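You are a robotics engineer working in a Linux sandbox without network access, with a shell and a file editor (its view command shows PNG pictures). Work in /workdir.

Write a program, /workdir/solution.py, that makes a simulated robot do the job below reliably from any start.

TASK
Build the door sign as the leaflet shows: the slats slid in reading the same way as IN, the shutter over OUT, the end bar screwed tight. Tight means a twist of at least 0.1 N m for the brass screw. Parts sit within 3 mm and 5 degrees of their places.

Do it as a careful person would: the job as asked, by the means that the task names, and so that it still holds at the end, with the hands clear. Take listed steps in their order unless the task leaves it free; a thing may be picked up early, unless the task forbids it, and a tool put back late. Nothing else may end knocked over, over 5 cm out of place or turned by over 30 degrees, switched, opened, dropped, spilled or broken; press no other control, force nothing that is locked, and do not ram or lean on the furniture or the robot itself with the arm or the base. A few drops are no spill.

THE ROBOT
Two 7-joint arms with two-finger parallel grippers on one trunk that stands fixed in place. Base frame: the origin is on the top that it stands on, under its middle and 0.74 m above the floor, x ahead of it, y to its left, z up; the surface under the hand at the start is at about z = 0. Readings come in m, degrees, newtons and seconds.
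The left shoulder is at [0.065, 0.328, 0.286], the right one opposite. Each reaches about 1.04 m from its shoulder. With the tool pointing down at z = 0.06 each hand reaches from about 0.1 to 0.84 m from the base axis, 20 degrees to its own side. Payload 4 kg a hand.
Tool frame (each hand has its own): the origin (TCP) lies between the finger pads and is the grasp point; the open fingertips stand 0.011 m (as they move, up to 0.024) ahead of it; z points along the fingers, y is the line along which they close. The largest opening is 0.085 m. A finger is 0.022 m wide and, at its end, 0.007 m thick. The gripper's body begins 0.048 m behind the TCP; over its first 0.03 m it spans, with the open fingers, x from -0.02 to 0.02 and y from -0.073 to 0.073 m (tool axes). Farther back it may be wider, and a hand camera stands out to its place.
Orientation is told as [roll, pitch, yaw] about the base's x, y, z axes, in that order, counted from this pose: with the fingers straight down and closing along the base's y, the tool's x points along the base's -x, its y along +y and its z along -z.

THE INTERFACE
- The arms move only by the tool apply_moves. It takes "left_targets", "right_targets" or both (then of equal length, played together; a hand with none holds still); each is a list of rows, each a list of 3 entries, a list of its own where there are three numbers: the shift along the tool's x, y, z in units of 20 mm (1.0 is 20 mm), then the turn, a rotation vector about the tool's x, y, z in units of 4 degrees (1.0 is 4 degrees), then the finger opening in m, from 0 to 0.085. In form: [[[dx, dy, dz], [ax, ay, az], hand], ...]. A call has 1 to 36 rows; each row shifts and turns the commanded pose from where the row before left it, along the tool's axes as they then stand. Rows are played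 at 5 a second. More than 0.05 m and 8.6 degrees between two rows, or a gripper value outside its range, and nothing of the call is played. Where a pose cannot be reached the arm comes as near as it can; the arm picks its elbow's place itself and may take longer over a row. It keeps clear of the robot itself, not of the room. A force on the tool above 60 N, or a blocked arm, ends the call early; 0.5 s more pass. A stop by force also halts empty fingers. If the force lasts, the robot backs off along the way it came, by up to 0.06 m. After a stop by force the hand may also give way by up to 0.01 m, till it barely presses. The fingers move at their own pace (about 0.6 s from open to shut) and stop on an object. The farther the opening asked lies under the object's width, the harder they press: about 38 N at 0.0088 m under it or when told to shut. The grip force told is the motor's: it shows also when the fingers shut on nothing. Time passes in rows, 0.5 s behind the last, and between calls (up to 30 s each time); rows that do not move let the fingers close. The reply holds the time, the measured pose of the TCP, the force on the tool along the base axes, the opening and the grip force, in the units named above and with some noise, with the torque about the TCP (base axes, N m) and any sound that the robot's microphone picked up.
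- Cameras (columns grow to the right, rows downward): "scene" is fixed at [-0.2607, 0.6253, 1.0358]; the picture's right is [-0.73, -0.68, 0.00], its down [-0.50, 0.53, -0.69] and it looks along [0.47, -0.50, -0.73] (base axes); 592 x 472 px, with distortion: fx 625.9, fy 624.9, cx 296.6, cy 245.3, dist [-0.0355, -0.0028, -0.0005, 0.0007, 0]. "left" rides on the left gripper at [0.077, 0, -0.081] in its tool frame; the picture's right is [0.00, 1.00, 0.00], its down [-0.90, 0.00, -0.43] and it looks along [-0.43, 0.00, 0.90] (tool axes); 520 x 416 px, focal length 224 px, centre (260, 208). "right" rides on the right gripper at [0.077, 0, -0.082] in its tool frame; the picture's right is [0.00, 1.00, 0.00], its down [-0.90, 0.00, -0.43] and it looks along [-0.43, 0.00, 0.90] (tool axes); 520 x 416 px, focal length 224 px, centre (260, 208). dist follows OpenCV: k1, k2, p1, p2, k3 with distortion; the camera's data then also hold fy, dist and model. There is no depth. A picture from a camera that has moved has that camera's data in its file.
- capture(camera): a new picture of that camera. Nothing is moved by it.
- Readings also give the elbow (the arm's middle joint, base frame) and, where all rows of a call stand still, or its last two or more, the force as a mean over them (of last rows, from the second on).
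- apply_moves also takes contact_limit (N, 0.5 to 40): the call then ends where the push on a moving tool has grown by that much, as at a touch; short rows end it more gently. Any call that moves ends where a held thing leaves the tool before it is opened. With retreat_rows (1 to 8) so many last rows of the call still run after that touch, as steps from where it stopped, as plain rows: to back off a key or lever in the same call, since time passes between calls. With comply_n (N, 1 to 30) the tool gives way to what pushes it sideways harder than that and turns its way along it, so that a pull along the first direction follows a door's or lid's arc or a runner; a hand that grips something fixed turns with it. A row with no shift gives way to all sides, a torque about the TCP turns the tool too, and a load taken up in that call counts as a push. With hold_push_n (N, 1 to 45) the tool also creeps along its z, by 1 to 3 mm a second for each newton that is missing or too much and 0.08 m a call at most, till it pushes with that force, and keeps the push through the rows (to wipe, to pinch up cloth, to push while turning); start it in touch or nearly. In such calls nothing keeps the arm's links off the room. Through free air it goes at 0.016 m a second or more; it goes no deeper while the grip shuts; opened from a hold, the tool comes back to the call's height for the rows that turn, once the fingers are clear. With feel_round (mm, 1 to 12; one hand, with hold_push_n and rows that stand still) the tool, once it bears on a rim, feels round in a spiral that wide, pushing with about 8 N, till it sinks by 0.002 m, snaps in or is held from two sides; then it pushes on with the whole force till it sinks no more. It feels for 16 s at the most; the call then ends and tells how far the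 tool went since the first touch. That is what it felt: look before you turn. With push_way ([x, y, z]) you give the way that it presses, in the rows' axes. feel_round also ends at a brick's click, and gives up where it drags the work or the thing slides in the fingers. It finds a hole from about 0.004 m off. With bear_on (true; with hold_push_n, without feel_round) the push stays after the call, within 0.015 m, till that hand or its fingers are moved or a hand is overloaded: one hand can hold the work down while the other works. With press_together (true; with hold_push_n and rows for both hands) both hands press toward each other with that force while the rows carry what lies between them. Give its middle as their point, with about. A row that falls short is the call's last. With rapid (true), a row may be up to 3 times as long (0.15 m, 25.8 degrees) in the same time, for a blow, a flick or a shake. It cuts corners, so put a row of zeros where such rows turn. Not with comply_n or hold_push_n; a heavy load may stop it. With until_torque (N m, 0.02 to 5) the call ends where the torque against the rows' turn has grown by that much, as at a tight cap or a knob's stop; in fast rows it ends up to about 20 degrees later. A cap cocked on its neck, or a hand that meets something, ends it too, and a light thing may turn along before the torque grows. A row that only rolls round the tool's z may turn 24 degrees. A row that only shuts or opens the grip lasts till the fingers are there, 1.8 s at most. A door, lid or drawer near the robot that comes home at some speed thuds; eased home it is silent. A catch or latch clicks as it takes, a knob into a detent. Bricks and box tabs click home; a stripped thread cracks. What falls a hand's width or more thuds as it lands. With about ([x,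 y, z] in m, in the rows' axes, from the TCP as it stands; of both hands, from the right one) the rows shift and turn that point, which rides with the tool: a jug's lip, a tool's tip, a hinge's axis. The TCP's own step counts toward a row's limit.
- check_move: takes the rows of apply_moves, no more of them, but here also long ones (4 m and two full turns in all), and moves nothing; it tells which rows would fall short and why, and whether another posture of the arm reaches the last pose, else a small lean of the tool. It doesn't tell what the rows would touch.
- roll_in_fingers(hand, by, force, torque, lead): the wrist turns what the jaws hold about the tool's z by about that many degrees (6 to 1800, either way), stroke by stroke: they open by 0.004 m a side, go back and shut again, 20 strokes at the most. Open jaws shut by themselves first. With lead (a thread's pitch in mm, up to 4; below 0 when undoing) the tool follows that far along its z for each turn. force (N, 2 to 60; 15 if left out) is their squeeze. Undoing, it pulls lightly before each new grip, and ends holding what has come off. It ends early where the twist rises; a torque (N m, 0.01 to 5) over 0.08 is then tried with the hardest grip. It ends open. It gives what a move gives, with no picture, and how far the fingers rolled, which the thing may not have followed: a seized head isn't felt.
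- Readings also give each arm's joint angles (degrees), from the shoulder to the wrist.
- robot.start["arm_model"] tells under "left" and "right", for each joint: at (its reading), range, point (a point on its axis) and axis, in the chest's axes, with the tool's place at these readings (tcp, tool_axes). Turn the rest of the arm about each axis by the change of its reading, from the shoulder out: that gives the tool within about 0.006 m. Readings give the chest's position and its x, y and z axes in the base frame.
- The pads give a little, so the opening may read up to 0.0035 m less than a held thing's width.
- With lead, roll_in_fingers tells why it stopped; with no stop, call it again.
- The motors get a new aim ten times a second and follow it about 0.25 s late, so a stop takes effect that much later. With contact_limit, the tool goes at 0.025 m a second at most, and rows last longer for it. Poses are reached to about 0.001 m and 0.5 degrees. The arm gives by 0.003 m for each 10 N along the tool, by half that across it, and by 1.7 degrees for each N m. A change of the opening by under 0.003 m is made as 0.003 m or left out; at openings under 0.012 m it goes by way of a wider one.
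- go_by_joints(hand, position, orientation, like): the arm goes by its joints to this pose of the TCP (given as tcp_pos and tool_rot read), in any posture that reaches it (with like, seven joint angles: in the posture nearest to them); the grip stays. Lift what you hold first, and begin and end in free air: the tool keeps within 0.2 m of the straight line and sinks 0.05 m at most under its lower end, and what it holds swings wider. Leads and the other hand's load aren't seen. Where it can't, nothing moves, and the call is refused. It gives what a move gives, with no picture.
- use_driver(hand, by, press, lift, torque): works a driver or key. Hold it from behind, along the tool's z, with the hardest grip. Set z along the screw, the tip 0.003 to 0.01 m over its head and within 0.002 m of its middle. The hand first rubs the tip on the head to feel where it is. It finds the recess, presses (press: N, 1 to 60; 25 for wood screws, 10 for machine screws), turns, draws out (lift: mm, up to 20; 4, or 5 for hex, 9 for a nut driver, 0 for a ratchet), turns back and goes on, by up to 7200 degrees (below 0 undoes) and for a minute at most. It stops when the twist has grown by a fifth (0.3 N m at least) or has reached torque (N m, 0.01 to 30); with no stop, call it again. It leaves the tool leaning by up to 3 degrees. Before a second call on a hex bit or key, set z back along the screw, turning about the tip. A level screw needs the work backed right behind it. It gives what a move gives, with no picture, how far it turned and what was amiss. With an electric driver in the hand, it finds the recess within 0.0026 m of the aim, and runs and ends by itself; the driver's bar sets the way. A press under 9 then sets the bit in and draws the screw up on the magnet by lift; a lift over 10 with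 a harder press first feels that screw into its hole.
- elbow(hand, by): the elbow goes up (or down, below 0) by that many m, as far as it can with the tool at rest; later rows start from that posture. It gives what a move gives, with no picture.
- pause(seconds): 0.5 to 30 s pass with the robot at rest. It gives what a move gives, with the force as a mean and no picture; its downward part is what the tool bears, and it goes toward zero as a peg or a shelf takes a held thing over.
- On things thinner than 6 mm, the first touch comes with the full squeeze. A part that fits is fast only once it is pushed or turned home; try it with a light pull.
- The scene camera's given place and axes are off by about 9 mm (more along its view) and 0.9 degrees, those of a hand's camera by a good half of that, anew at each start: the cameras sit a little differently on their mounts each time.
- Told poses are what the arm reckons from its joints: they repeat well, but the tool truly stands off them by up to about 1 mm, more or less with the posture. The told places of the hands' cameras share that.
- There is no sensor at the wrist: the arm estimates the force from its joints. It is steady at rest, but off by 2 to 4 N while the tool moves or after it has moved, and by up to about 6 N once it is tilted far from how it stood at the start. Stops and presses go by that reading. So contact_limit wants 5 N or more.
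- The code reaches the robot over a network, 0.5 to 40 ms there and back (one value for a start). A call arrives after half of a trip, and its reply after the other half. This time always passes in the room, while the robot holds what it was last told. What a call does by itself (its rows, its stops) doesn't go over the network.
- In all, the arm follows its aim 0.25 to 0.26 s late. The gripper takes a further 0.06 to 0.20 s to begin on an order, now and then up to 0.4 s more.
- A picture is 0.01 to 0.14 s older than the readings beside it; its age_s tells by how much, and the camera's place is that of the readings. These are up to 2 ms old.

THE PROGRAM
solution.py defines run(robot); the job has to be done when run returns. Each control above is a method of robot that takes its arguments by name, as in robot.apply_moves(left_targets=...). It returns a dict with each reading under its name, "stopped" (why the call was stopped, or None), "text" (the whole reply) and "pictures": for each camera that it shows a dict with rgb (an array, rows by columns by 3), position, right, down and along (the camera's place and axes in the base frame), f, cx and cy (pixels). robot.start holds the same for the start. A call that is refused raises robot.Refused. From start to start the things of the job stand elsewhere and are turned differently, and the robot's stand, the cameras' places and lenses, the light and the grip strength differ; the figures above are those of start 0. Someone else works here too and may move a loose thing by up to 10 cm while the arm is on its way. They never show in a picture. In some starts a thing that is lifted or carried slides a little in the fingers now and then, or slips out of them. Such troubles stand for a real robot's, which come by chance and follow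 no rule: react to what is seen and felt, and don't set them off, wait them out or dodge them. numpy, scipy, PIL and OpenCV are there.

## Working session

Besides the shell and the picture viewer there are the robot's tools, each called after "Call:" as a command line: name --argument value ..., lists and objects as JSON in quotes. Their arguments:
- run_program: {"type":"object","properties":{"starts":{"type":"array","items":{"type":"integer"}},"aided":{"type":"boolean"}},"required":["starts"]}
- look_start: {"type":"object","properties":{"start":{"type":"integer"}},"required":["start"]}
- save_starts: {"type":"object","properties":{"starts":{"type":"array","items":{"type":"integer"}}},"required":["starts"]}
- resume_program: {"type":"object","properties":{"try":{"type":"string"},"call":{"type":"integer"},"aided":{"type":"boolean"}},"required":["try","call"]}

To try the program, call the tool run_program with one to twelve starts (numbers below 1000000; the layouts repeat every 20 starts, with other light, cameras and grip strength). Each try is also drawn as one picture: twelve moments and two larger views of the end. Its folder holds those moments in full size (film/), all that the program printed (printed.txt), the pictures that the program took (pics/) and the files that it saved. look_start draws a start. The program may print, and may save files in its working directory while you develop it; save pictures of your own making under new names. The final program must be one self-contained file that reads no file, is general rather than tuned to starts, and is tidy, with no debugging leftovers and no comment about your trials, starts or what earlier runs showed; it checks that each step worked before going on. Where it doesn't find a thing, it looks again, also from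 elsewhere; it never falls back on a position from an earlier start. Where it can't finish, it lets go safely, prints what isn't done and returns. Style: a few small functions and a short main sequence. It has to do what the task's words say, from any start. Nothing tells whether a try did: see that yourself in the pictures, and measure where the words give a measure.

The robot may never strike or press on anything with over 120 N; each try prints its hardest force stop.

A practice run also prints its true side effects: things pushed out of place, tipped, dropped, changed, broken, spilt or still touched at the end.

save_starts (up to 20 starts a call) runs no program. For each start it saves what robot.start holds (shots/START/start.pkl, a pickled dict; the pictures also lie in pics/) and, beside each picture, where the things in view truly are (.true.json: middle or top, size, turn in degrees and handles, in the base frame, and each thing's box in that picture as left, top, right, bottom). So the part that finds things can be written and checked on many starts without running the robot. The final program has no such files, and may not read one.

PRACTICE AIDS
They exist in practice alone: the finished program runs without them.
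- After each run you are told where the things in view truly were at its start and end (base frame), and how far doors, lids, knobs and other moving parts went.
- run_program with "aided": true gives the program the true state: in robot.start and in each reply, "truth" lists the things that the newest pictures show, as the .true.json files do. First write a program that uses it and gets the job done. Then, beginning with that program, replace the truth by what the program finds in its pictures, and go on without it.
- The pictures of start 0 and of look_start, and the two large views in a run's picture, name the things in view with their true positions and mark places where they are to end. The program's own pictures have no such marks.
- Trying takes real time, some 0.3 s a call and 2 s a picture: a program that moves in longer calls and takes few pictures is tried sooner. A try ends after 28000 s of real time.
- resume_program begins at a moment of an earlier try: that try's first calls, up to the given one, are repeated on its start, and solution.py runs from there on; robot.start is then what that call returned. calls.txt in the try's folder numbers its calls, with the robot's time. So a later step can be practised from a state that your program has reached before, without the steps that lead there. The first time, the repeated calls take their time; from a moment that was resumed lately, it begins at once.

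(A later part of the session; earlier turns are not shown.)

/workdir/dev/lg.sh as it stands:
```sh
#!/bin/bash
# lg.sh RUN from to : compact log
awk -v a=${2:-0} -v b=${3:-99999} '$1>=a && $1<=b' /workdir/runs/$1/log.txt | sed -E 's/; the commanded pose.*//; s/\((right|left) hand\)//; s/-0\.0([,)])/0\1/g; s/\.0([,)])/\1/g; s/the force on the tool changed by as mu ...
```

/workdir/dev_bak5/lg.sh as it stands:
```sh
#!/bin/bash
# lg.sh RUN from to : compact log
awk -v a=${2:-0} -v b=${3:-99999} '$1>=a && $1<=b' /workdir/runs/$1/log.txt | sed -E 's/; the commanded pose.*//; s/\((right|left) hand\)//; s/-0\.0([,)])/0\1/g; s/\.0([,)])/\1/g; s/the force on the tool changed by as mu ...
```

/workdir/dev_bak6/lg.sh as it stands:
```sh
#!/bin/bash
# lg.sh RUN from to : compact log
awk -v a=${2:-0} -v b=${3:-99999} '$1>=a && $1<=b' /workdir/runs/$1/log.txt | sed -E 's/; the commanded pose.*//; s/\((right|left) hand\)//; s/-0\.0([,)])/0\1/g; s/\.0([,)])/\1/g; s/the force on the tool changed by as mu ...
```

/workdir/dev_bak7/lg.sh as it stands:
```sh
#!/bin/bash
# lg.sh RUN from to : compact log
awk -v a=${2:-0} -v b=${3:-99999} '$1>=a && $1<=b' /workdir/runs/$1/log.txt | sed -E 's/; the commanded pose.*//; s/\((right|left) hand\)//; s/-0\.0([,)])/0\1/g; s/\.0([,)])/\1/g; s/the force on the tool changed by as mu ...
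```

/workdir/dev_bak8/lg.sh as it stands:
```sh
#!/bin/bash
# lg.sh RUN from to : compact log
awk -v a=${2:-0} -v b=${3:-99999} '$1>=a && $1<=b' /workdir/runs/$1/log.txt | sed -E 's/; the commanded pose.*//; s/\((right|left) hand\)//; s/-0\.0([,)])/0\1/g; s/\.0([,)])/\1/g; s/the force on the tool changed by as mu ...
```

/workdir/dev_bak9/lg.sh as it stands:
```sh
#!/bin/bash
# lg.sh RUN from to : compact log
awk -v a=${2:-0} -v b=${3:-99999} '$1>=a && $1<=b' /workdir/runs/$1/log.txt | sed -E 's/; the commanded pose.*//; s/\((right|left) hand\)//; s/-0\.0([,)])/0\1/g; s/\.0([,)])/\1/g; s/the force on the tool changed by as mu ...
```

```bash
cd /workdir; grep -n "set_bar" runs/059_start0/log.txt | head -2; W=160 dev/lg.sh 059_start0 0 999 | awk '/set_bar/{f=1} f' | grep -vE "hole v|route|follow|settled" | head -70
```

```text
150: 202  390  set_bar  end bar
202 390 set_bar end bar
202 390 fetch end bar [[(70,0,51.9,-90)],[(70,0,51.9,90)]] 0.0103
202 390 pick R end bar (0,0,36.2,0)
204 394 locate [v204] end bar [0.478, -0.025] 0.13 OK (477.8,-24.2,0,96.4) true(-0.9,-0.1,8,0.6) tilt0
204 394 confirm v204 end bar OK s0.92 (477.8,-24.2,0,96.4) true(-0.8,-0.1,8,0.6) tilt0
207 398 confirm v207 end bar OK s0.92 (477.4,-23.6,0,96.3) true(-1.4,-0.5,8,0.7) tilt0
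212 405 confirm v212 end bar OK s0.72 (476.9,-23.7,0,96.3) true(-1.3,0.1,8,0.7) tilt0
212 405 close_on R end bar (0,0,36.2,0) OK w16.8 f37.7
212 405 pick OK 
212 405 carry R (211.1,-1.1,51.9,-178.8)
215 415 carry OK 
216 415 confirm v216 board OK s0.99 (209.2,88.2,0,-88.7) true(0.2,-0.2,12,-0.3) tilt0
216 415 steady R v216 OK [[0, 0.92], [5, 0.1], [0.5, 0.91], [-3, 0.1], [0.75, 0.59]] true(-1.2,0.2,8.1,-0.1) tilt 0
216 415 fetch -> [R,(70,0,15.7,-90)] 
219 420 ! r wanted (208.7,17.4,100,-178.7) at (207.9,18.2,51,-178.4) w0.0 stopped in row 1 : the held thing left the tool
219 420 find end bar
220 422 posture right [29, 40, -56, 115, 45, 49, 71]
230 437 locate [v224,v227,v230] end bar [0.208, 0.018] 0.25 0.22 True OK (216.2,18.2,10.9,-178.7) true(5.2,0.1,7.1,0.7) tilt0
230 437 fetch end bar [[(70,0,51.9,-90)],[(70,0,51.9,90)]] 0.0103
230 437 shift end bar [800] -> [0.3023,L,(0,0,33.2,0),(328.8,28,0,-90)] 
230 437 pick L end bar (0,0,33.2,0)
238 463 confirm v238 end bar OK s0.83 (209.3,18.5,10.9,-178.3) true(-1.6,0.6,7.1,0.3) tilt0
240 465 confirm v240 end bar OK s0.82 (209,18.5,10.9,-178.3) true(-1.9,0.5,7.1,0.3) tilt0
241 468 touch l [-0.7, -0.4, 6.0] tip 26.7 w31.3
244 471 close_on L end bar (0,0,33.2,0) NO w30.7 f0.1
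245 473 find end bar
255 488 locate [v249,v252,v255] end bar [0.209, 0.018] 0.25 0.22 True OK (217,19.2,14.2,-177.6 p-2) true(5.9,0.9,4,-0.4 p2) tilt0
255 488 pick NO 
255 488 shift end bar [800] -> [0.0724,L,(0,0,33.2,0),(328.1,28.8,0,-90)] 
255 488 pick L end bar (0,0,33.2,0)
257 497 confirm v257 end bar OK s0.81 (208.6,18.3,14,-178.3 p-2) true(-2.5,0.3,4,0.3 p2) tilt0
259 499 confirm v259 end bar OK s0.81 (208.2,18.3,14,-178.3 p-2) true(-2.9,0.3,4,0.2 p2) tilt0
260 502 touch l [-0.6, -0.9, 3.1] tip 26.8 w31.3
263 506 close_on L end bar (0,0,33.2,0) NO w30.7 f0.0
264 508 find end bar
274 522 locate [v268,v271,v274] end bar [0.208, 0.018] 0.25 0.22 True OK (215.7,18.7,9.7,-178.3) true(4.7,0.6,8.3,0.3) tilt0
274 522 pick NO 
274 522 shift end bar [800] -> [0.07234,L,(0,0,33.2,0),(327.9,28.8,0,-90)] 
274 522 pick L end bar (0,0,33.2,0)
277 534 confirm v277 end bar OK s0.83 (209.9,18.4,9.7,-178.3) true(-1.1,0.5,8.3,0.3) tilt0
279 536 confirm v279 end bar OK s0.86 (209.9,18.1,9.7,-178.3) true(-1.1,0.1,8.3,0.3) tilt0
280 538 touch l [-0.3, -0.1, 7.2] tip 26.8 w31.6
283 542 close_on L end bar (0,0,33.2,0) NO w30.7 f0.1
284 544 find end bar
284 544 posture left [28, 34, -50, 121, 39, 42, 74]
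294 558 locate [v288,v291,v294] end bar [0.21, 0.018] 0.25 0.22 True OK (215.8,18.5,10.1,-178.3) true(4.8,0.4,7.9,0.3) tilt0
294 558 pick NO 
294 558 shift end bar [800] -> [0.07239,L,(0,0,33.2,0),(328.1,28.7,0,-90)] 
294 558 pick L end bar (0,0,33.2,0)
296 568 confirm v296 end bar OK s0.83 (209.7,18.2,10.1,-178.4) true(-1.3,0.3,7.9,0.4) tilt0
298 571 confirm v298 end bar OK s0.81 (209.6,18.1,10.1,-178.3) true(-1.4,0.1,7.9,0.3) tilt0
299 573 touch l [-0.6, 0.3, 6.8] tip 26.8 w31.6
302 577 close_on L end bar (0,0,33.2,0) NO w30.7 f0.0
303 578 find end bar
303 578 posture left [27, 35, -53, 121, 41, 44, 72]
313 596 locate [v307,v310,v313] end bar [0.21, 0.018] 0.25 0.22 True OK (215.8,18.5,9.6,-178.3) true(4.8,0.4,8.4,0.3) tilt0
313 596 pick NO 
313 596 shift end bar [800] -> [0.07237,L,(0,0,33.2,0),(327.9,28.6,0,-90)] 
313 596 pick L end bar (0,0,33.2,0)
315 605 confirm v315 end bar OK s0.83 (210,18.5,9.6,-178.4) true(-1,0.5,8.4,0.4) tilt0
317 608 confirm v317 end bar OK s0.82 (209.9,18.2,9.6,-178.3) true(-1.1,0.2,8.4,0.3) tilt0
318 610 touch l [0, 0.5, 7.2] tip 26.6 w31.3
321 614 close_on L end bar (0,0,33.2,0) NO w30.7 f0.1
322 615 find end bar
322 615 posture left [25, 36, -56, 121, 44, 45, 69]
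332 629 locate [v326,v329,v332] end bar [0.21, 0.018] 0.25 0.22 True OK (216.2,18.6,13,-178.2) true(5.3,0.4,5,0.2) tilt0
332 629 pick NO 
332 629 shift end bar [800] -> [0.1136,L,(0,0,33.2,0),(327.9,28.6,0,-90)] 
332 629 pick L end bar (0,0,33.2,0)
334 639 confirm v334 end bar OK s0.82 (208.3,18,13.1,-178.3) true(-2.7,0.1,5,0.3) tilt0
```

```bash
cd /workdir; W=170 dev/lg.sh 059_start2 0 999 | awk '/tighten/{f=1} f' | grep -vE "hole v|settled" | tail -32
```

```text
358 843 follow [v358] OK s0.74 (137.8,130.5,0,-2.3) true(0.2,-1.5,12,0.3) tilt0 Fz1 Mz-0.14 tip27.3 screw -33 z17 foot 27
360 845 follow [v360] OK s0.74 (138.3,131.7,0,-2.3) true(-0.1,-2.7,12,0.3) tilt0 Fz1 Mz-0.25 tip27.4 screw -42 z17 foot 27
362 848 follow [v362] OK s0.70 (139.8,132.4,0,-2.3) true(-1.7,-3.4,12,0.3) tilt0 Fz1 Mz-0.22 tip27.1 screw -50 z17 foot 27
364 852 stroke NO 
366 856 follow [v366] OK s0.58 (139.3,128.8,0,-2.5) true(-1.3,0.1,12,0.5) tilt0 Fz0 Mz-0.08 tip42.0 screw -50 z17 foot 42
366 856 stroke R (209.2,125,0,-17.4)
368 862 touch r [-0.1, 0.3, 5.9] tip 188.1 w33.1
371 865 follow [v371] OK s0.89 (139,129.4,0,-2.5) true(-1,-0.5,12,0.5) tilt0 Fz7 Mz0.00 tip30.1 screw -57 z17 foot 30
374 869 follow [v374] OK s0.84 (138.9,129.7,0,-2.5) true(-0.9,-0.7,12,0.5) tilt0 Fz7 Mz-0.08 tip30.1 screw -65 z17 foot 30
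377 873 follow [v377] OK s0.85 (139.1,129.5,0,-2.4) true(-1.1,-0.5,12,0.4) tilt0 Fz5 Mz-0.13 tip29.9 screw -73 z17 foot 30
379 875 follow [v379] OK s0.92 (139,129.3,0,-2.3) true(-1,-0.4,12,0.3) tilt0 Fz7 Mz-0.08 tip27.0 screw -81 z17 foot 27
381 877 follow [v381] OK s0.86 (139.1,129,0,-2.5) true(-1.1,0,12,-0.5) tilt0 Fz-0 Mz-0.08 tip27.0 screw -82 z17 foot 27
383 878 follow [v383] OK s0.91 (139,129,0,-2.8) true(-1,-0.1,12,-0.2) tilt0 Fz1 Mz-0.10 tip26.9 screw -90 z17 foot 27
385 881 follow [v385] OK s0.67 (134.8,129.7,0,-2.7) true(3.2,-0.5,12,-0.3) tilt0 Fz0 Mz0.01 tip27.1 screw -97 z17 foot 27
387 883 follow [v387] OK s0.63 (135.5,129.1,0,-2.7) true(2.5,0,12,-0.3) tilt0 Fz-0 Mz0.02 tip27.0 screw -105 z17 foot 27
389 885 follow [v389] OK s0.73 (136.3,129.2,0,-3.4) true(1.7,-0.1,12,0.4) tilt0 Fz2 Mz0.16 tip27.1 screw -113 z17 foot 27
391 888 follow [v391] OK s0.73 (137.3,133.3,0,-6.3) true(0.8,-1.2,12,0.3) tilt0 Fz1 Mz0.06 tip26.8 screw -118 z17 foot 27
393 890 follow [v393] OK s0.72 (138.6,140.3,0,-12.2) true(0.6,-1.2,12,0.2) tilt0 Fz1 Mz0.20 tip27.1 screw -120 z17 foot 27
395 894 stroke OK 
395 894 drive OK 
395 894 put_aside screwdriver
395 894 lay R (318.6,260.3,0,150)
395 894 carry R (386.2,221.1,24.4,150.0 p54)
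395 894 route [[0, -8, 0, 0, 0.0],True]
397 902 ! r wanted (386.2,221.1,69.9,150.0 p54) at (388.7,191.5,120.1,115.1 p40) w33.1 stopped in row 30 : the arm was blocked (upper arm on something outside)
397 902 carry NO 
397 902 put_aside screwdriver
397 902 lay R (348.6,230.3,0,150)
397 902 carry R (416.2,191.1,24.4,150.0 p54)
399 906 ! r wanted (388.7,191.5,120.1,115.1 p40) at (395,183,112.3,113.2 p39) w33.1 None [11, 60, -54, 88, 15, 32, 62]
399 906 carry NO 
399 906 END na(-19.8,35.7,22,0) ho(-19.4,0,22,0) sh(-59.8,-36.2,27,-180) en(70.6,-0.3,18,-90) sc(70.6,-0.3,17,-121)
```

```bash
cd /workdir; W=150 dev/lg.sh 059_start4 0 9999 | awk '/tighten/{f=1} f' | grep -E "tighten|gauge_tip|drive |stroke|!|put_aside|put_back|lay |pick|close_on|feel|locate \[v[0-9]*,|shove" | cut -c1-150 | tail -120
```

```text
312 780 tighten screwdriver
312 780 pick R screwdriver (-40.6,0,26.7,180.0 p20)
327 812 close_on R screwdriver (-40.6,0,26.7,180.0 p20) OK w33.2 f20.4
327 812 pick OK 
327 812 lay R (433.2,59,0,-60)
333 826 pick R screwdriver (-78.6,0,23.4,0.0 p55)
340 839 close_on R screwdriver (-78.6,0,23.4,0.0 p55) OK w33.7 f21.2
340 839 pick OK 
343 848 gauge_tip R (137.1,9,102,75.0 p-87)
347 854 gauge_tip OK 
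347 854 drive R
350 860 stroke R (178.4,80.5,0,-27.1)
386 913 stroke NO 
389 919 stroke R (179,80.1,0,-27.1)
429 976 stroke NO 
431 980 stroke R (178.9,80.2,0,-27.1)
461 1018 stroke NO 
463 1022 stroke R (179,79.8,0,-27.1)
497 1066 stroke NO 
499 1070 stroke R (176.5,78.9,0,-27.1)
535 1120 stroke NO 
537 1124 stroke R (175.8,79,0,-27.1)
573 1173 stroke NO 
575 1177 stroke R (175.1,78.7,0,-27.1)
603 1210 stroke NO 
605 1214 stroke R (175.8,77.3,0,-27.1)
633 1250 stroke NO 
633 1250 drive NO 
633 1250 put_aside screwdriver
633 1250 lay R (225,358.5,0,150)
638 1270 ! r wanted (292.2,318.1,68.4,150.0 p55) at (289.8,314.8,60.4,148.1 p56) w32.0 None [39, 82, -38, 40, -17, 74, 106]
646 1281 pick R screwdriver (-78.6,0,23.4,0.0 p55)
653 1292 close_on R screwdriver (-78.6,0,23.4,0.0 p55) OK w33.7 f20.7
653 1292 pick OK 
655 1299 ! r wanted (175.1,-9.6,206.2,43.9 p-32) at (353.1,78,168.6,103.1 p9) w0.0 stopped in row 19 : the held thing left the tool
665 1311 locate [v659,v662,v665] screwdriver [0.353, 0.078] 0.25 0.22 True OK (352.1,142.5,0,110.8) true(2,-1.7,15,-0.8) tilt22
665 1311 pick R screwdriver (-78.6,0,23.4,0.0 p55)
672 1327 close_on R screwdriver (-78.6,0,23.4,0.0 p55) OK w33.7 f20.7
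672 1327 pick OK 
675 1335 gauge_tip R (149.9,14.3,102,150.0 p-87)
679 1342 gauge_tip OK 
679 1342 drive R
682 1348 stroke R (176.2,76.4,0,43.6)
720 1396 stroke NO 
722 1400 stroke R (177.4,76.1,0,43.6)
751 1434 stroke NO 
754 1440 stroke R (178.2,74.2,0,43.6)
794 1490 stroke NO 
796 1494 stroke R (179.5,72,0,43.6)
837 1545 stroke NO 
839 1548 stroke R (179.4,72,0,43.6)
880 1600 stroke NO 
882 1604 stroke R (179.3,71.8,0,43.6)
925 1658 stroke NO 
927 1662 stroke R (179.2,72.4,0,43.6)
968 1713 stroke NO 
970 1717 stroke R (178.5,73.7,0,43.6)
1011 1770 stroke NO 
1011 1770 drive NO 
1011 1770 put_aside screwdriver
1011 1770 lay R (232.5,348.1,0,150)
1014 1782 ! r wanted (301.7,309.4,70.8,150.0 p55) at (304.3,305.1,68.3,149.2 p54) w32.0 None [33, 87, -65, 40, 13, 75, 95]
1022 1798 pick R screwdriver (-78.6,0,23.4,0.0 p55)
1029 1808 close_on R screwdriver (-78.6,0,23.4,0.0 p55) OK w33.7 f20.9
1029 1808 pick OK 
1032 1819 gauge_tip R (151,17.1,102,165.0 p-87)
1036 1826 gauge_tip OK 
1036 1826 drive R
1039 1832 stroke R (179,73.5,0,53.2)
1056 1856 stroke OK 
1056 1856 drive OK 
1056 1856 put_aside screwdriver
1056 1856 lay R (213.7,373.9,0,150)
1065 1876 feel 0.037
1069 1885 feel -> 0.02988 
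1078 1898 put_back screwdriver
```

```bash
cd /workdir; W=170 dev/lg.sh 059_start4 290 470 | grep -E "roll|stroke|follow|touch|!|hole" | sed -E 's/\(.*tilt0//' | cut -c1-110 | head -75;  W=170 dev/lg.sh 059_start4 1056 9999
```

```text
290 668 roll 180.0 xyz [0.1795, 0.0812, 0.052] q7 43.0 
293 685 roll 180.0 xyz [0.1793, 0.0806, 0.054] q7 43.8 
296 701 roll 180.0 xyz [0.1788, 0.0807, 0.0526] q7 42.9 
299 718 roll 180.0 xyz [0.1792, 0.0809, 0.0515] q7 43.0 
302 746 roll 180.0 xyz [0.1791, 0.0809, 0.0512] q7 45.5 
305 756 roll 0.0 xyz [0.1797, 0.0808, 0.054] q7 -71.3 the grip shut on nothing
308 776 roll 2.0 xyz [0.1779, 0.0807, 0.0542] q7 -66.7 it turns too hard, or the strokes slip, at about 0.02 N
312 780 follow [v312] OK s0.87 
345 852 touch r [0.8, -0.3, 8.3] tip 158.5 w33.7
347 854 hole v347 [-0.119, -1.387]
350 860 hole v350 [4.872, -2.172]
350 860 follow [v350] OK s0.95  Fz1 Mz0.05 tip42.0 screw 75 z17 foot 41
350 860 stroke R (178.4,80.5,0,-27.1)
352 866 touch r [-0.5, 0.1, 4.1] tip 186.6 w33.7
355 869 follow [v355] OK s0.83  Fz5 Mz0.02 tip28.1 screw 75 z17 foot 28
358 873 follow [v358] OK s0.90  Fz8 Mz-0.08 tip28.0 screw 75 z17 foot 28
361 878 follow [v361] OK s0.90  Fz7 Mz-0.03 tip28.1 screw 75 z17 foot 28
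364 882 follow [v364] OK s0.91  Fz6 Mz-0.09 tip27.9 screw 75 z17 foot 28
367 886 follow [v367] OK s0.82  Fz8 Mz-0.29 tip27.9 screw 75 z17 foot 28
370 890 follow [v370] OK s0.60  Fz6 Mz-0.24 tip27.9 screw 75 z17 foot 28
372 892 follow [v372] OK s0.66  Fz5 Mz-0.38 tip26.9 screw 73 z17 foot 27
374 895 follow [v374] OK s0.79  Fz4 Mz-0.20 tip27.0 screw 65 z17 foot 27
377 899 follow [v377] OK s0.81  Fz4 Mz-0.39 tip26.9 screw 57 z17 foot 27
380 903 follow [v380] OK s0.85  Fz5 Mz-0.37 tip27.0 screw 49 z17 foot 27
382 905 follow [v382] OK s0.83  Fz5 Mz-0.16 tip26.7 screw 41 z17 foot 27
384 907 follow [v384] OK s0.81  Fz5 Mz-0.40 tip26.9 screw 33 z17 foot 27
386 913 stroke NO 
389 919 hole v389 [0.684, -0.103]
389 919 follow [v389] OK s0.95  Fz1 Mz0.00 tip40.9 screw 37 z17 foot 41
389 919 stroke R (179,80.1,0,-27.1)
391 925 touch r [0.7, 1.3, 3.0] tip 185.4 w32.8
394 928 follow [v394] OK s0.84  Fz5 Mz0.08 tip27.0 screw 30 z17 foot 27
397 932 follow [v397] OK s0.85  Fz4 Mz-0.07 tip26.9 screw 22 z17 foot 27
400 937 follow [v400] OK s0.85  Fz4 Mz0.04 tip27.0 screw 13 z17 foot 27
403 940 follow [v403] OK s0.88  Fz5 Mz-0.27 tip26.9 screw 5 z17 foot 27
406 944 follow [v406] OK s0.78  Fz7 Mz-0.19 tip26.8 screw -2 z17 foot 27
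409 948 follow [v409] OK s0.81  Fz6 Mz-0.19 tip27.0 screw -11 z17 foot 27
412 953 follow [v412] OK s0.79  Fz5 Mz-0.19 tip26.7 screw -19 z17 foot 27
415 956 follow [v415] OK s0.80  Fz7 Mz-0.24 tip26.7 screw -27 z17 foot 27
418 960 follow [v418] OK s0.81  Fz6 Mz-0.16 tip26.7 screw -32 z17 foot 26
421 964 follow [v421] OK s0.86  Fz6 Mz-0.21 tip26.8 screw -37 z17 foot 26
424 968 follow [v424] OK s0.82  Fz6 Mz-0.41 tip26.7 screw -45 z17 foot 26
427 972 follow [v427] OK s0.77  Fz6 Mz-0.23 tip26.8 screw -53 z17 foot 26
429 976 stroke NO 
431 980 hole v431 [-0.073, 0.042]
431 980 follow [v431] OK s0.97  Fz0 Mz0.02 tip41.4 screw -53 z17 foot 41
431 980 stroke R (178.9,80.2,0,-27.1)
433 986 touch r [0.4, -0.2, 5.5] tip 187.9 w32.5
436 989 follow [v436] OK s0.85  Fz6 Mz-0.03 tip29.6 screw -53 z17 foot 29
439 993 follow [v439] OK s0.81  Fz6 Mz-0.23 tip29.7 screw -53 z17 foot 29
441 995 follow [v441] OK s0.85  Fz4 Mz-0.06 tip27.5 screw -53 z17 foot 27
443 997 follow [v443] OK s0.88  Fz2 Mz-0.03 tip27.7 screw -53 z17 foot 27
445 999 follow [v445] OK s0.80  Fz4 Mz-0.14 tip27.5 screw -53 z17 foot 27
447 1001 follow [v447] OK s0.60  Fz3 Mz-0.12 tip27.5 screw -53 z17 foot 27
449 1003 follow [v449] OK s0.62  Fz4 Mz-0.36 tip27.8 screw -53 z17 foot 27
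451 1005 follow [v451] OK s0.80  Fz4 Mz-0.24 tip27.5 screw -53 z17 foot 27
453 1007 follow [v453] OK s0.83  Fz3 Mz-0.20 tip27.7 screw -53 z17 foot 27
455 1009 follow [v455] OK s0.88  Fz4 Mz-0.21 tip27.2 screw -53 z17 foot 27
457 1012 follow [v457] OK s0.84  Fz0 Mz-0.18 tip26.5 screw -53 z17 foot 27
459 1014 follow [v459] OK s0.79  Fz1 Mz-0.28 tip26.8 screw -54 z17 foot 26
461 1018 stroke NO 
463 1022 hole v463 [0.195, -0.317]
463 1022 follow [v463] OK s0.96  Fz0 Mz-0.03 tip41.8 screw -54 z17 foot 42
463 1022 stroke R (179,79.8,0,-27.1)
465 1028 touch r [1, 0.4, 5.7] tip 188.1 w32.5
468 1031 follow [v468] OK s0.83  Fz6 Mz-0.20 tip29.8 screw -54 z17 foot 30
1056 1856 stroke OK 
1056 1856 drive OK 
1056 1856 put_aside screwdriver
1056 1856 lay R (213.7,373.9,0,150)
1056 1856 carry R (281.7,333.9,24.7,150.0 p55)
1056 1856 route [[0, -16, 0, 0, 0.0],True]
1058 1865 carry OK 
1062 1871 posture right [37, 84, -61, 38, 6, 74, 94]
1065 1876 follow [v1065] OK s0.88 (212.8,134.4,0,-119.4) true(-0.6,-0.1,12,-0.6) tilt0
1065 1876 inspect 0.07 0 -> v1065 na(-20.5,35.5,22,0) ho(-19.7,0.2,22,0) sh(-58.8,-36.2,27,180) en(69.8,1.1,18,90) sc(69.8,1.1,17,-72)
1065 1876 feel 0.037
1068 1884 touch r [0.1, 0.2, 7.9] tip 29.9 w0.0
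1069 1885 feel -> 0.02988 
1069 1885 push_home shutter -0.03575 0.012
1078 1898 follow [v1078] OK s0.96 (213.6,135.5,0,-119.7) true(-0.6,0.1,12,-0.3) tilt0
1078 1898 inspect -0.0203 -0.03575 -> v1078 na(-20.5,35.5,22,0) ho(-19.2,-0.7,22,0) sh(-59.6,-36.7,27,180) en(70.3,0.2,18,90) sc(70.3,0.2,17,-72)
1078 1898 put_back screwdriver
1078 1898 shift screwdriver [(234.8,342.5,0,-145)] -> [10.85,L,(-49.4,0,26.7,180.0 p-20),(234.8,342.5,0,-145)] 
1081 1910 END na(-20.5,35.5,22,0) ho(-19.2,-0.7,22,0) sh(-59.6,-36.7,27,180) en(70.3,0.2,18,90) sc(70.3,0.2,17,-72)
```

View /workdir/runs/059_start2/film.png

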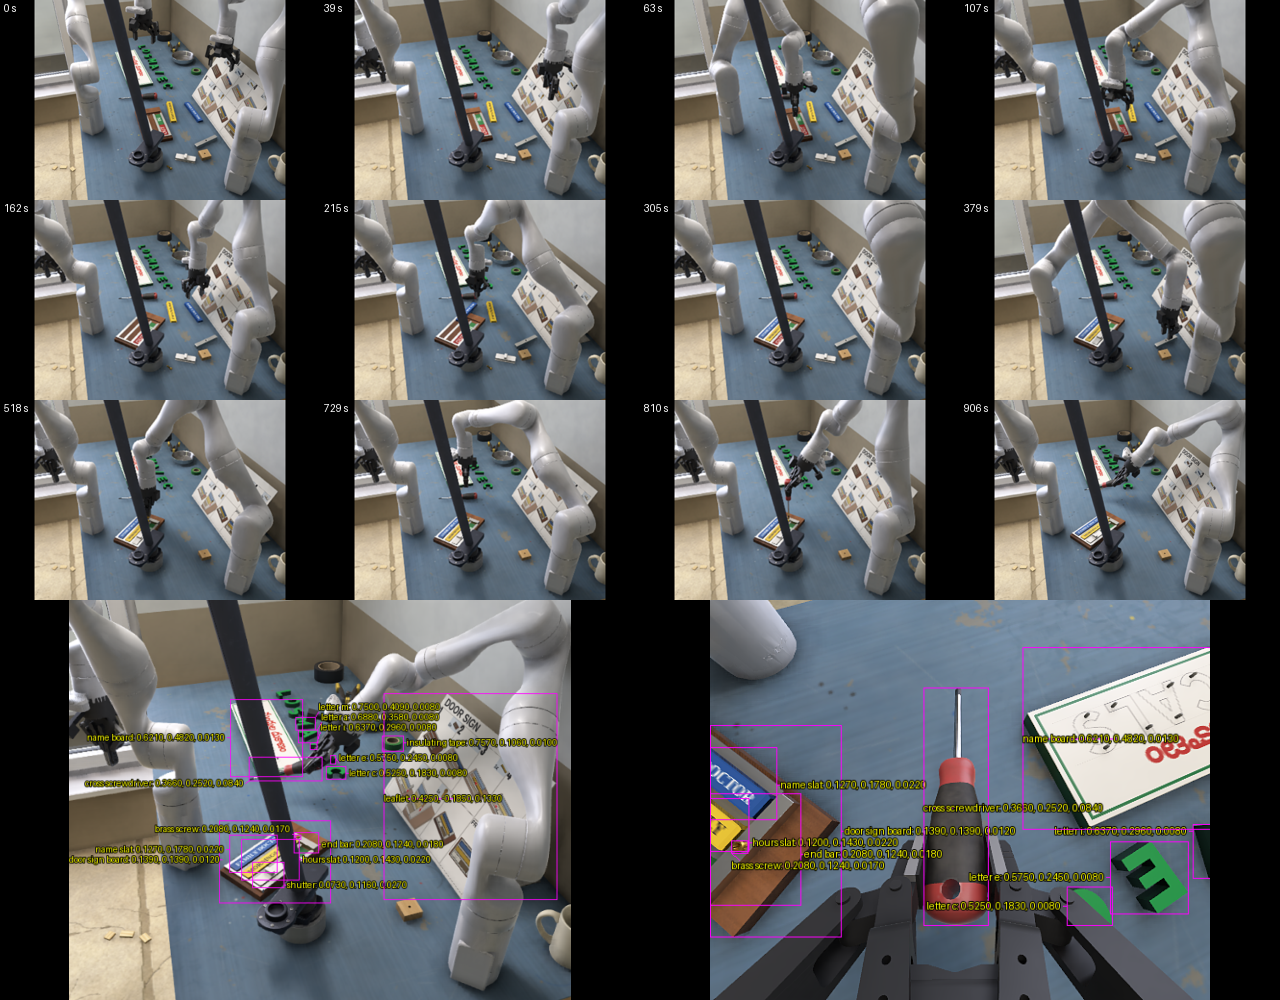

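```bash
cd /workdir; wc -l dev/p[0-9]_*.py; cat dev/p1_arm.py
```

```text
  247 dev/p1_arm.py
  349 dev/p2_see.py
  105 dev/p3_bench.py
  387 dev/p4_hands.py
  287 dev/p5_job.py
 1375 total
from collections import namedtuple
from contextlib import suppress
from itertools import product

import cv2
import numpy as np
from scipy.optimize import least_squares
from scipy.spatial.transform import Rotation

UPPER_ARM, FOREARM, HAND, SHOULDER_Z = 0.4208, 0.3143, 0.310, 0.286

# The board's frame: x runs as the words read, from the closed end to the mouth; z = 0 is the bench.
TRACK, CLOSED_END, MOUTH, HOLE = 0.03575, -0.0993, 0.060, 0.070
POCKET_FLOOR, FACE, BAR_TOP = 0.0103, 0.016, 0.026
# The screwdriver is worked to and fro by so many degrees each way.
SWING = 48


class Unfinished(Exception):
    """The job cannot go on."""


def frame(x=0.0, y=0.0, z=0.0, yaw=0.0):
    """A level pose as a 4 x 4 matrix."""
    c, s = np.cos(np.radians(yaw)), np.sin(np.radians(yaw))
    return np.array([[c, -s, 0, x], [s, c, 0, y], [0, 0, 1, z], [0, 0, 0, 1.0]])


def pitch(angle):
    """A turn about y that dips the x axis."""
    c, s = np.cos(np.radians(angle)), np.sin(np.radians(angle))
    return np.array([[c, 0, s, 0], [0, 1, 0, 0], [-s, 0, c, 0], [0, 0, 0, 1.0]])


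def pointing(lean=0.0):
    """The tool pointing down with its camera on the +x side, the fingers leaning that way."""
    return pitch(-lean) @ np.diag([1.0, -1.0, -1.0, 1.0])


def moved(pose, points):
    """The points carried by a pose, or by each of a stack of poses."""
    return np.asarray(points) @ pose[..., :3, :3].swapaxes(-1, -2) + (pose[:, None, :3, 3] if pose.ndim > 2 else pose[:3, 3])


def wrap(angle):
    return (angle + 180) % 360 - 180


def bearing(vector):
    return np.degrees(np.arctan2(vector[1], vector[0]))


def heading(pose):
    return bearing(pose[:2, 0])


def footprint(pose):
    """The level pose on the bench under a pose."""
    return frame(*pose[:2, 3], 0, heading(pose))


def alike(one, other):
    return np.linalg.norm((one - other)[:2, 3]) < 0.015 and one[:2, 0] @ other[:2, 0] > 0.93


def line(start, goal, pace):
    """Poses in a straight line up to the goal, at most `pace` metres apart and with turns that fit into a row."""
    shift = (goal - start)[:3, 3]
    turn = Rotation.from_matrix(start[:3, :3].T @ goal[:3, :3]).as_rotvec()
    count = int(max(np.linalg.norm(shift) / pace, np.linalg.norm(turn) / min(4 * pace, 0.145))) + 1
    poses = [frame(*start[:3, 3] + shift * step / count) for step in range(1, count + 1)]
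    for step, pose in enumerate(poses, 1):
        pose[:3, :3] = start[:3, :3] @ Rotation.from_rotvec(turn * step / count).as_matrix()
    return poses


def fingertip(opening):
    """How far the fingertips stand ahead of the TCP."""
    return 0.0106 + 0.057 * (np.sqrt(1 - (0.65 - (0.085 - opening) / 0.114) ** 2) - 0.76)


class Arm:
    def __init__(self, robot, side):
        self.robot, self.side = robot, side
        self.sign = 1 if side == "left" else -1
        self.base = np.array(robot.start["arm_model"][side]["point"][0][:2])
        self.note(robot.start)
        self.aim, self.opening = self.pose, 0.085
        camera = robot.start["pictures"][side]
        self.lever = np.array([camera["right"], camera["down"], camera["along"]]) @ (camera["position"] - self.pose[:3, 3])
        self.mount = np.zeros(6)
        self.parked, self.adrift, self.knocks = False, False, 0
        self.load = self.held = self.reference = None

    def note(self, reply):
        self.reply, self.stopped = reply, reply["stopped"]
        self.width = reply[self.side + "_grip_width"]
        self.pose = frame(*reply[self.side + "_tcp_pos"])
        turn = Rotation.from_euler("xyz", reply[self.side + "_tool_rot"], degrees=True)
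        self.pose[:3, :3] = turn.as_matrix() @ np.diag([-1.0, 1.0, -1.0])

    def joints(self, pose):
        """Joint angles that reach the pose with the elbow straight up, or None."""
        span = moved(pose, [0, 0, -HAND]) - [*self.base, SHOULDER_Z]
        length = np.linalg.norm(span)
        if not 0.245 < length < 0.725:
            return None
        elbow = np.arccos((length**2 - UPPER_ARM**2 - FOREARM**2) / (2 * UPPER_ARM * FOREARM))
        shoulder = np.arccos(span[2] / length) - np.arcsin(FOREARM * np.sin(elbow) / length)
        swing = np.arctan2(span[1], span[0])
        wrist = Rotation.from_euler("ZY", [swing, shoulder + elbow]).as_matrix().T @ pose[:3, :3]
        roll, bend = np.arctan2(wrist[1, 2], wrist[0, 2]), np.arccos(np.clip(wrist[2, 2], -1, 1))
        twist = np.arctan2(-wrist[2, 1], wrist[2, 0])
        return np.degrees([swing, shoulder, 0, elbow, roll, bend, twist]) * [-self.sign, 1, 1, 1, self.sign, 1, self.sign]

    def strain(self, *poses):
        """0 where the arm reaches all poses at ease, more towards its limits, inf beyond them."""
        worst = 0.0
        for pose in poses:
            q = self.joints(pose)
            if q is None or not 2 < q[5] < 112 or abs(q[4]) > 95 or abs(q[6]) > 168:
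                return np.inf
            off_post = np.linalg.norm(np.linspace(self.base, moved(pose, [0, 0, -HAND])[:2], 20), axis=1).min()
            worst = max(worst, (abs(q[6]) - 115) / 30, (q[3] - 130) / 20, (35 - q[3]) / 20, (0.09 - off_post) * 60)
        return worst

    def play(self, poses, **options):
        """Moves through the poses; tells whether the hand got to the last one."""
        rows = []
        for goal in poses:
            for pose in line(self.aim, goal, 0.048):
                step = np.linalg.inv(self.aim) @ pose
                turn = Rotation.from_matrix(step[:3, :3]).as_rotvec(degrees=True)
                rows.append([(step[:3, 3] / 0.02).tolist(), (turn / 4).tolist(), self.opening])
                self.aim = pose
        for first in range(0, len(rows), 36):
            self.note(self.robot.apply_moves(**{self.side + "_targets": rows[first:first + 36]}, **options))
            if self.stopped:
                break
        if not self.stopped and np.linalg.norm((self.aim - self.pose)[:3, 3]) > 0.002:
            self.note(self.robot.apply_moves(**{self.side + "_targets": [[[0, 0, 0], [0, 0, 0], self.opening]] * 5}))
            self.adrift |= np.linalg.norm((self.aim - self.pose)[:3, 3]) > 0.002
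        miss = np.linalg.inv(self.aim) @ self.pose
        arrived = np.linalg.norm(miss[:3, 3]) < 0.005 and np.trace(miss[:3, :3]) > 2.997
        if self.stopped or not arrived:
            self.aim, self.adrift = self.pose.copy(), True
        if "row's line" in str(self.stopped):
            self.aim[:3, :3] = poses[-1][:3, :3]
        if "passed its limit" in str(self.stopped):
            self.knocks += 1
            if self.knocks > 1:
                raise Unfinished("something unseen is in the " + self.side + " arm's way")
        return arrived and not self.stopped

    def slide(self, goal, pace=0.03, **options):
        """Goes in a straight line, by at most `pace` metres a row."""
        return self.play(line(self.aim, goal, pace) + [goal], **options)

    def polar(self, pose):
        """Radius, azimuth, height, twist and lean of a tool pose, as seen from the arm's base."""
        out = pose[:2, 3] - self.base
        lean = np.degrees(np.arcsin(pose[2, 0]))
        return np.array([np.linalg.norm(out), bearing(out), pose[2, 3], wrap(heading(pose) - bearing(out)), lean])

    def at(self, radius, azimuth, height, twist, lean=0.0):
        return frame(*self.base, height, azimuth) @ frame(radius, yaw=twist) @ pointing(lean)

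    def sweep(self, goal, pace, bow=np.zeros(5)):
        """Poses that swing round the base to the goal, so that the wrist never has to pass its stop."""
        start, end = self.polar(self.aim), self.polar(goal)
        most = abs(end - start) + 4 * abs(bow)
        length = np.linalg.norm([most[0], np.radians(most[1]) * max(start[0], end[0]), most[2]])
        turn = np.hypot(abs((end - start)[[1, 3]].sum()) + 4 * abs(bow[[1, 3]].sum()), most[4])
        shares = np.linspace(0, 1, int(max(length / pace, turn / 7.5)) + 2)[1:]
        return np.array([self.at(*start + (end - start) * t + 4 * t * (1 - t) * bow) for t in shares])

    def travel(self, goal, bow=np.zeros(5)):
        return self.play([*self.sweep(goal, 0.04, bow), goal])

    def grip(self, opening):
        self.opening = opening
        return self.play([self.aim])

    def release(self):
        self.grip(self.load.width + 0.011)
        self.load = None

    def squared(self, pose, grip):
        """Where a thing that lay at the pose is once the fingers have centred it and turned it square."""
        square = frame(yaw=heading(self.pose) - heading(pose @ grip)) @ pose
        square[:3, 3] = pose[:3, 3]
        return square @ frame(0, square[:3, 1] @ (self.pose - square)[:3, 3])

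    def lowest(self, tool):
        """How high the lowest point of the load is with the tool at this pose."""
        return moved(tool @ self.held, self.load.corners)[:, 2].min()

    def lifted(self, tool, height):
        return frame(z=height - self.lowest(tool)) @ tool

    def tool_for(self, pose):
        """Where the tool has to be for its load to be at the pose."""
        return pose @ np.linalg.inv(self.held)

    def rise(self, height):
        if self.aim[2, 3] < height - 0.005:
            self.slide(frame(z=height - self.aim[2, 3]) @ self.aim, 0.02)

    def jump(self, goal, joints):
        """Goes by the joints, after which the pose that later rows start from is known exactly."""
        angles = Rotation.from_matrix(goal[:3, :3] @ np.diag([-1.0, 1.0, -1.0])).as_euler("xyz", degrees=True)
        self.note(self.robot.go_by_joints(hand=self.side, position=goal[:3, 3].tolist(), orientation=angles.tolist(), like=list(joints)))
        self.aim, self.adrift = goal, False

    def anchor(self):
        """Makes the commanded pose known again after a stop, and brings the elbow back up if it has strayed."""
        joints = self.reply[self.side + "_joint angles"]
        with suppress(self.robot.Refused):
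            if abs(wrap(joints[2])) > 65 or joints[5] < -5:
                self.rise(0.22)
                self.untangle()
            elif self.adrift:
                self.jump(self.pose, joints)

    def untangle(self):
        """Goes to a posture with the elbow up, above the same part of the bench."""
        radius, azimuth = self.polar(self.aim)[:2]
        goal = self.at(min(radius, 0.42), azimuth, 0.33, 0)
        self.jump(goal, self.joints(goal).tolist())

    def park(self):
        """Folds the arm close to its base and swings it aside."""
        if not self.parked:
            azimuth = self.polar(self.aim)[1]
            self.rise(0.12)
            self.anchor()
            self.travel(self.at(0.28, azimuth, 0.22, 90 * self.sign))
            self.travel(self.at(0.175, azimuth, 0.22, 90 * self.sign))
            self.travel(self.at(0.175, 90 * self.sign, 0.22, 90 * self.sign))
            self.parked = True

    def unpark(self, goal):
        if self.parked:
            azimuth = self.polar(goal)[1]
            self.travel(self.at(0.175, azimuth, 0.22, 90 * self.sign))
            self.travel(self.at(0.28, azimuth, 0.22, 90 * self.sign))
            self.parked, self.adrift = False, True
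```

```bash
cd /workdir; cat dev/p3_bench.py
```

```text
# Balls (x, y, z, radius) in the tool's frame that stand for the camera, the knuckles, the body and the wrist.
HAND_SHAPE = np.array([(0.077, 0.03, -0.085, 0.025), (0.077, -0.03, -0.085, 0.025), (0, 0.025, -0.02, 0.016), (0, -0.025, -0.02, 0.016),
                       (0, 0.04, -0.055, 0.025), (0, -0.04, -0.055, 0.025), (0, 0, -0.11, 0.045), (0, 0, -0.2, 0.045), (0, 0, -0.31, 0.06)])
LANE = np.array([(x, y, 0) for x in np.arange(0.125, 0.24, 0.018) for y in np.arange(-0.02, 0.06, 0.018)])


class Bench:
    """Where the bench is free, and where something low or tall stands on it."""

    STEP = 0.004

    def __init__(self, views, things, arms):
        self.things, self.pillars = things, np.array([arm.base for arm in arms])
        self.corner, ticks = things[0].pose[:2, 3] - 0.7, np.arange(0, 1.4, self.STEP)
        taken, odd = (chart(views, colour, frame(*self.corner, 0.008), ticks, ticks) < 0.65 for colour in ("bench", "plain"))
        taken, odd = taken.astype(np.uint8), odd.astype(np.uint8)
        for thing in things:
            for layer in (taken, odd) if thing.pose is not None else ():
                fill(layer, self.cells(moved(thing.pose, thing.box(0.012))), 0)
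        tall = cv2.morphologyEx(odd, cv2.MORPH_OPEN, cv2.getStructuringElement(cv2.MORPH_ELLIPSE, (17, 17)))
        _, labels, stats, _ = cv2.connectedComponentsWithStats(taken | tall)
        taken = (taken | tall) * (stats[labels, cv2.CC_STAT_AREA] > 16)
        self.low, self.tall = ((cv2.distanceTransform(1 - layer, cv2.DIST_L2, 5) - cv2.distanceTransform(layer, cv2.DIST_L2, 5)) * self.STEP
                               for layer in (taken, tall))

    def cells(self, points):
        return (points[..., :2] - self.corner) / self.STEP

    def room(self, points, *ignored):
        """How far rows of points are from anything on the bench."""
        gaps = [thing.distance(points) for thing in self.things if thing.pose is not None and not thing.fitted and thing not in ignored]
        return np.min(gaps + [sample(self.low, self.cells(points))], 0)

    def headroom(self, points):
        """How far rows of points are from tall things, which mostly lean away, and from the robot's pillars."""
        pillars = np.linalg.norm(points[..., None, :2] - self.pillars, axis=-1).min(-1) - 0.05
        post = np.linalg.norm(points[..., :2], axis=-1) - np.interp(points[..., 2], (0.07, 0.13), (0.05, 0.03))
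        return np.min([sample(self.tall, self.cells(points)) + 0.3 * points[..., 2], pillars, post], 0)

    def effort(self, arm, tool, thing):
        """How awkward it is to hold the thing with the tool at this pose: below 1 it is easy."""
        strain = arm.strain(tool, frame(z=0.06) @ tool)
        if np.isinf(strain):
            return strain
        tips = [(x, side * (thing.width / 2 + 0.009), 0.016, 0.005) for x in (-0.006, 0.006) for side in (1, -1)]
        balls = np.vstack([HAND_SHAPE, tips])
        points = moved(tool, balls[None, :, :3])
        low = np.where(points[..., 2] - balls[:, 3] < 0.02, self.room(points, thing), 1)
        gap = (np.minimum(self.headroom(points), low) - balls[:, 3]).min()
        return strain + 100 * max(0.0, 0.008 - gap) + 500 * max(0.0, -gap)

    def route(self, arm, goal):
        """The bow of a sweep that keeps off tall things and takes a load over few others; also whether those are high."""
        start, end, board, bar, options = arm.polar(arm.aim), arm.polar(goal), self.things[0], self.things[4], []
        shallow = [thing for thing in self.things if thing.pose is not None and thing.high[2] < 0.017 and not thing.raised]
        for out, aside, early in product((0, -0.05, 0.05, -0.1, 0.1, -0.16, 0.16), (0, -8, 8, -16, 16, -28, 28), (0, -0.25, 0.25)):
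            bow = np.array([out, aside, 0, early * (end - start)[3], 0])
            poses = arm.sweep(goal, 0.04, bow)
            tight = np.maximum(0.015 + HAND_SHAPE[:, 3] - self.headroom(moved(poses, HAND_SHAPE[:, :3])), 0).max(1)
            cost, high = 100 * tight.sum() + 200 * sum(arm.strain(pose) > 2 for pose in poses[::2]), False
            if arm.load:
                rim = moved(poses @ arm.held, arm.load.rim())
                tracks = (board.distance(rim) < 0.008) & (moved(np.linalg.inv(board.pose), rim)[..., 0] < (0.083 if bar.fitted else 0.064))
                high = (tracks | (self.room(rim, arm.load, board, *shallow) < 0.005)).any()
                over = tracks.any(1).sum() * 2 + (self.room(rim, arm.load, board) < 0.008).any(1).sum() + (board.distance(rim) < 0).any(1).sum()
                cost += 2 * over + 5 * high + 500 * np.maximum(0.01 - self.headroom(rim), 0).max(1).sum()
            if cost == 0 and not options:
                return bow, high
            options.append((cost + len(poses) + 10 * abs(out) + abs(aside) / 20 + abs(early), bow, high))
        return min(options, key=lambda option: option[0])[1:]

    def spots(self, thing):
        """Poses in front of the robot where the thing could lie with room round it, nearest first."""
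        board, ticks = self.things[0], np.arange(-0.39, 0.4, 0.03)
        poses = np.array([frame(*board.pose[:2, 3] + (x, y), 0, yaw) for x in ticks for y in ticks for yaw in range(0, 360, 30)])
        room = self.room(moved(poses, thing.rim()), thing).min(1)
        lane = np.linalg.norm(poses[:, None, :2, 3] - moved(board.pose, LANE)[:, :2], axis=-1).min(1) * (1 if thing.top > 0.012 else np.inf)
        rank = np.linalg.norm(poses[:, :2, 3] - thing.pose[:2, 3], axis=1) - 5 * np.minimum(room, 0.05) - 3 * np.minimum(lane, 0.08)
        rank -= 0.02 * poses[:, :2, 0] @ thing.pose[:2, 0]
        return [poses[i] for i in np.argsort(rank) if room[i] > 0.02 and poses[i, 0, 3] > 0.12]

    def board_moves(self, arms):
        """Shifts and turns of the board, the best first, after which slats can be slid in and an arm reaches everything."""
        board, ticks = self.things[0], np.arange(-0.24, 0.25, 0.02)
        moves = np.array([(x, y, 0, turn) for x in ticks for y in ticks for turn in range(-180, 180, 15)])
        cost = np.hypot(np.linalg.norm(moves[:, :2], axis=1), moves[:, 3] / 600)
        cost += 0.05 * (cost > 0.001)
        allowed = np.minimum(self.room(moved(board.pose, board.rim()[None]), board), 0.012)
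        for share in np.linspace(0.1, 1, 10):
            poses = board.pose @ np.array([frame(*move * share) for move in moves])
            cost += 20 * np.maximum(allowed - self.room(moved(poses, board.rim()), board), 0).max(1)
        flat = [thing for thing in self.things if thing.high[2] < 0.013]
        cost += 100 * np.maximum(0.01 - self.room(moved(poses, LANE), board, *flat).min(1), 0)
        work = moved(poses, [(x, y, 0.1) for x, y in ((-0.01, -TRACK), (HOLE, 0), (0.15, TRACK), (0.21, 0), (0.21, TRACK))])
        cost += 20 * np.maximum(0.1 - self.headroom(work).min(1), 0)
        reach = []
        for arm in arms:
            out = work[..., :2] - arm.base
            radii = np.linalg.norm(out, axis=-1)
            facing_base = (out * poses[:, None, :2, 0]).sum(-1) / radii
            reach.append(20 * np.maximum(abs(radii - 0.475) - 0.213, 0).max(1) + np.maximum(facing_base[:, 2:] - 0.8, 0).max(1))
        cost += np.min(reach, 0)
        return moves[np.argsort(cost)], np.sort(cost)
```

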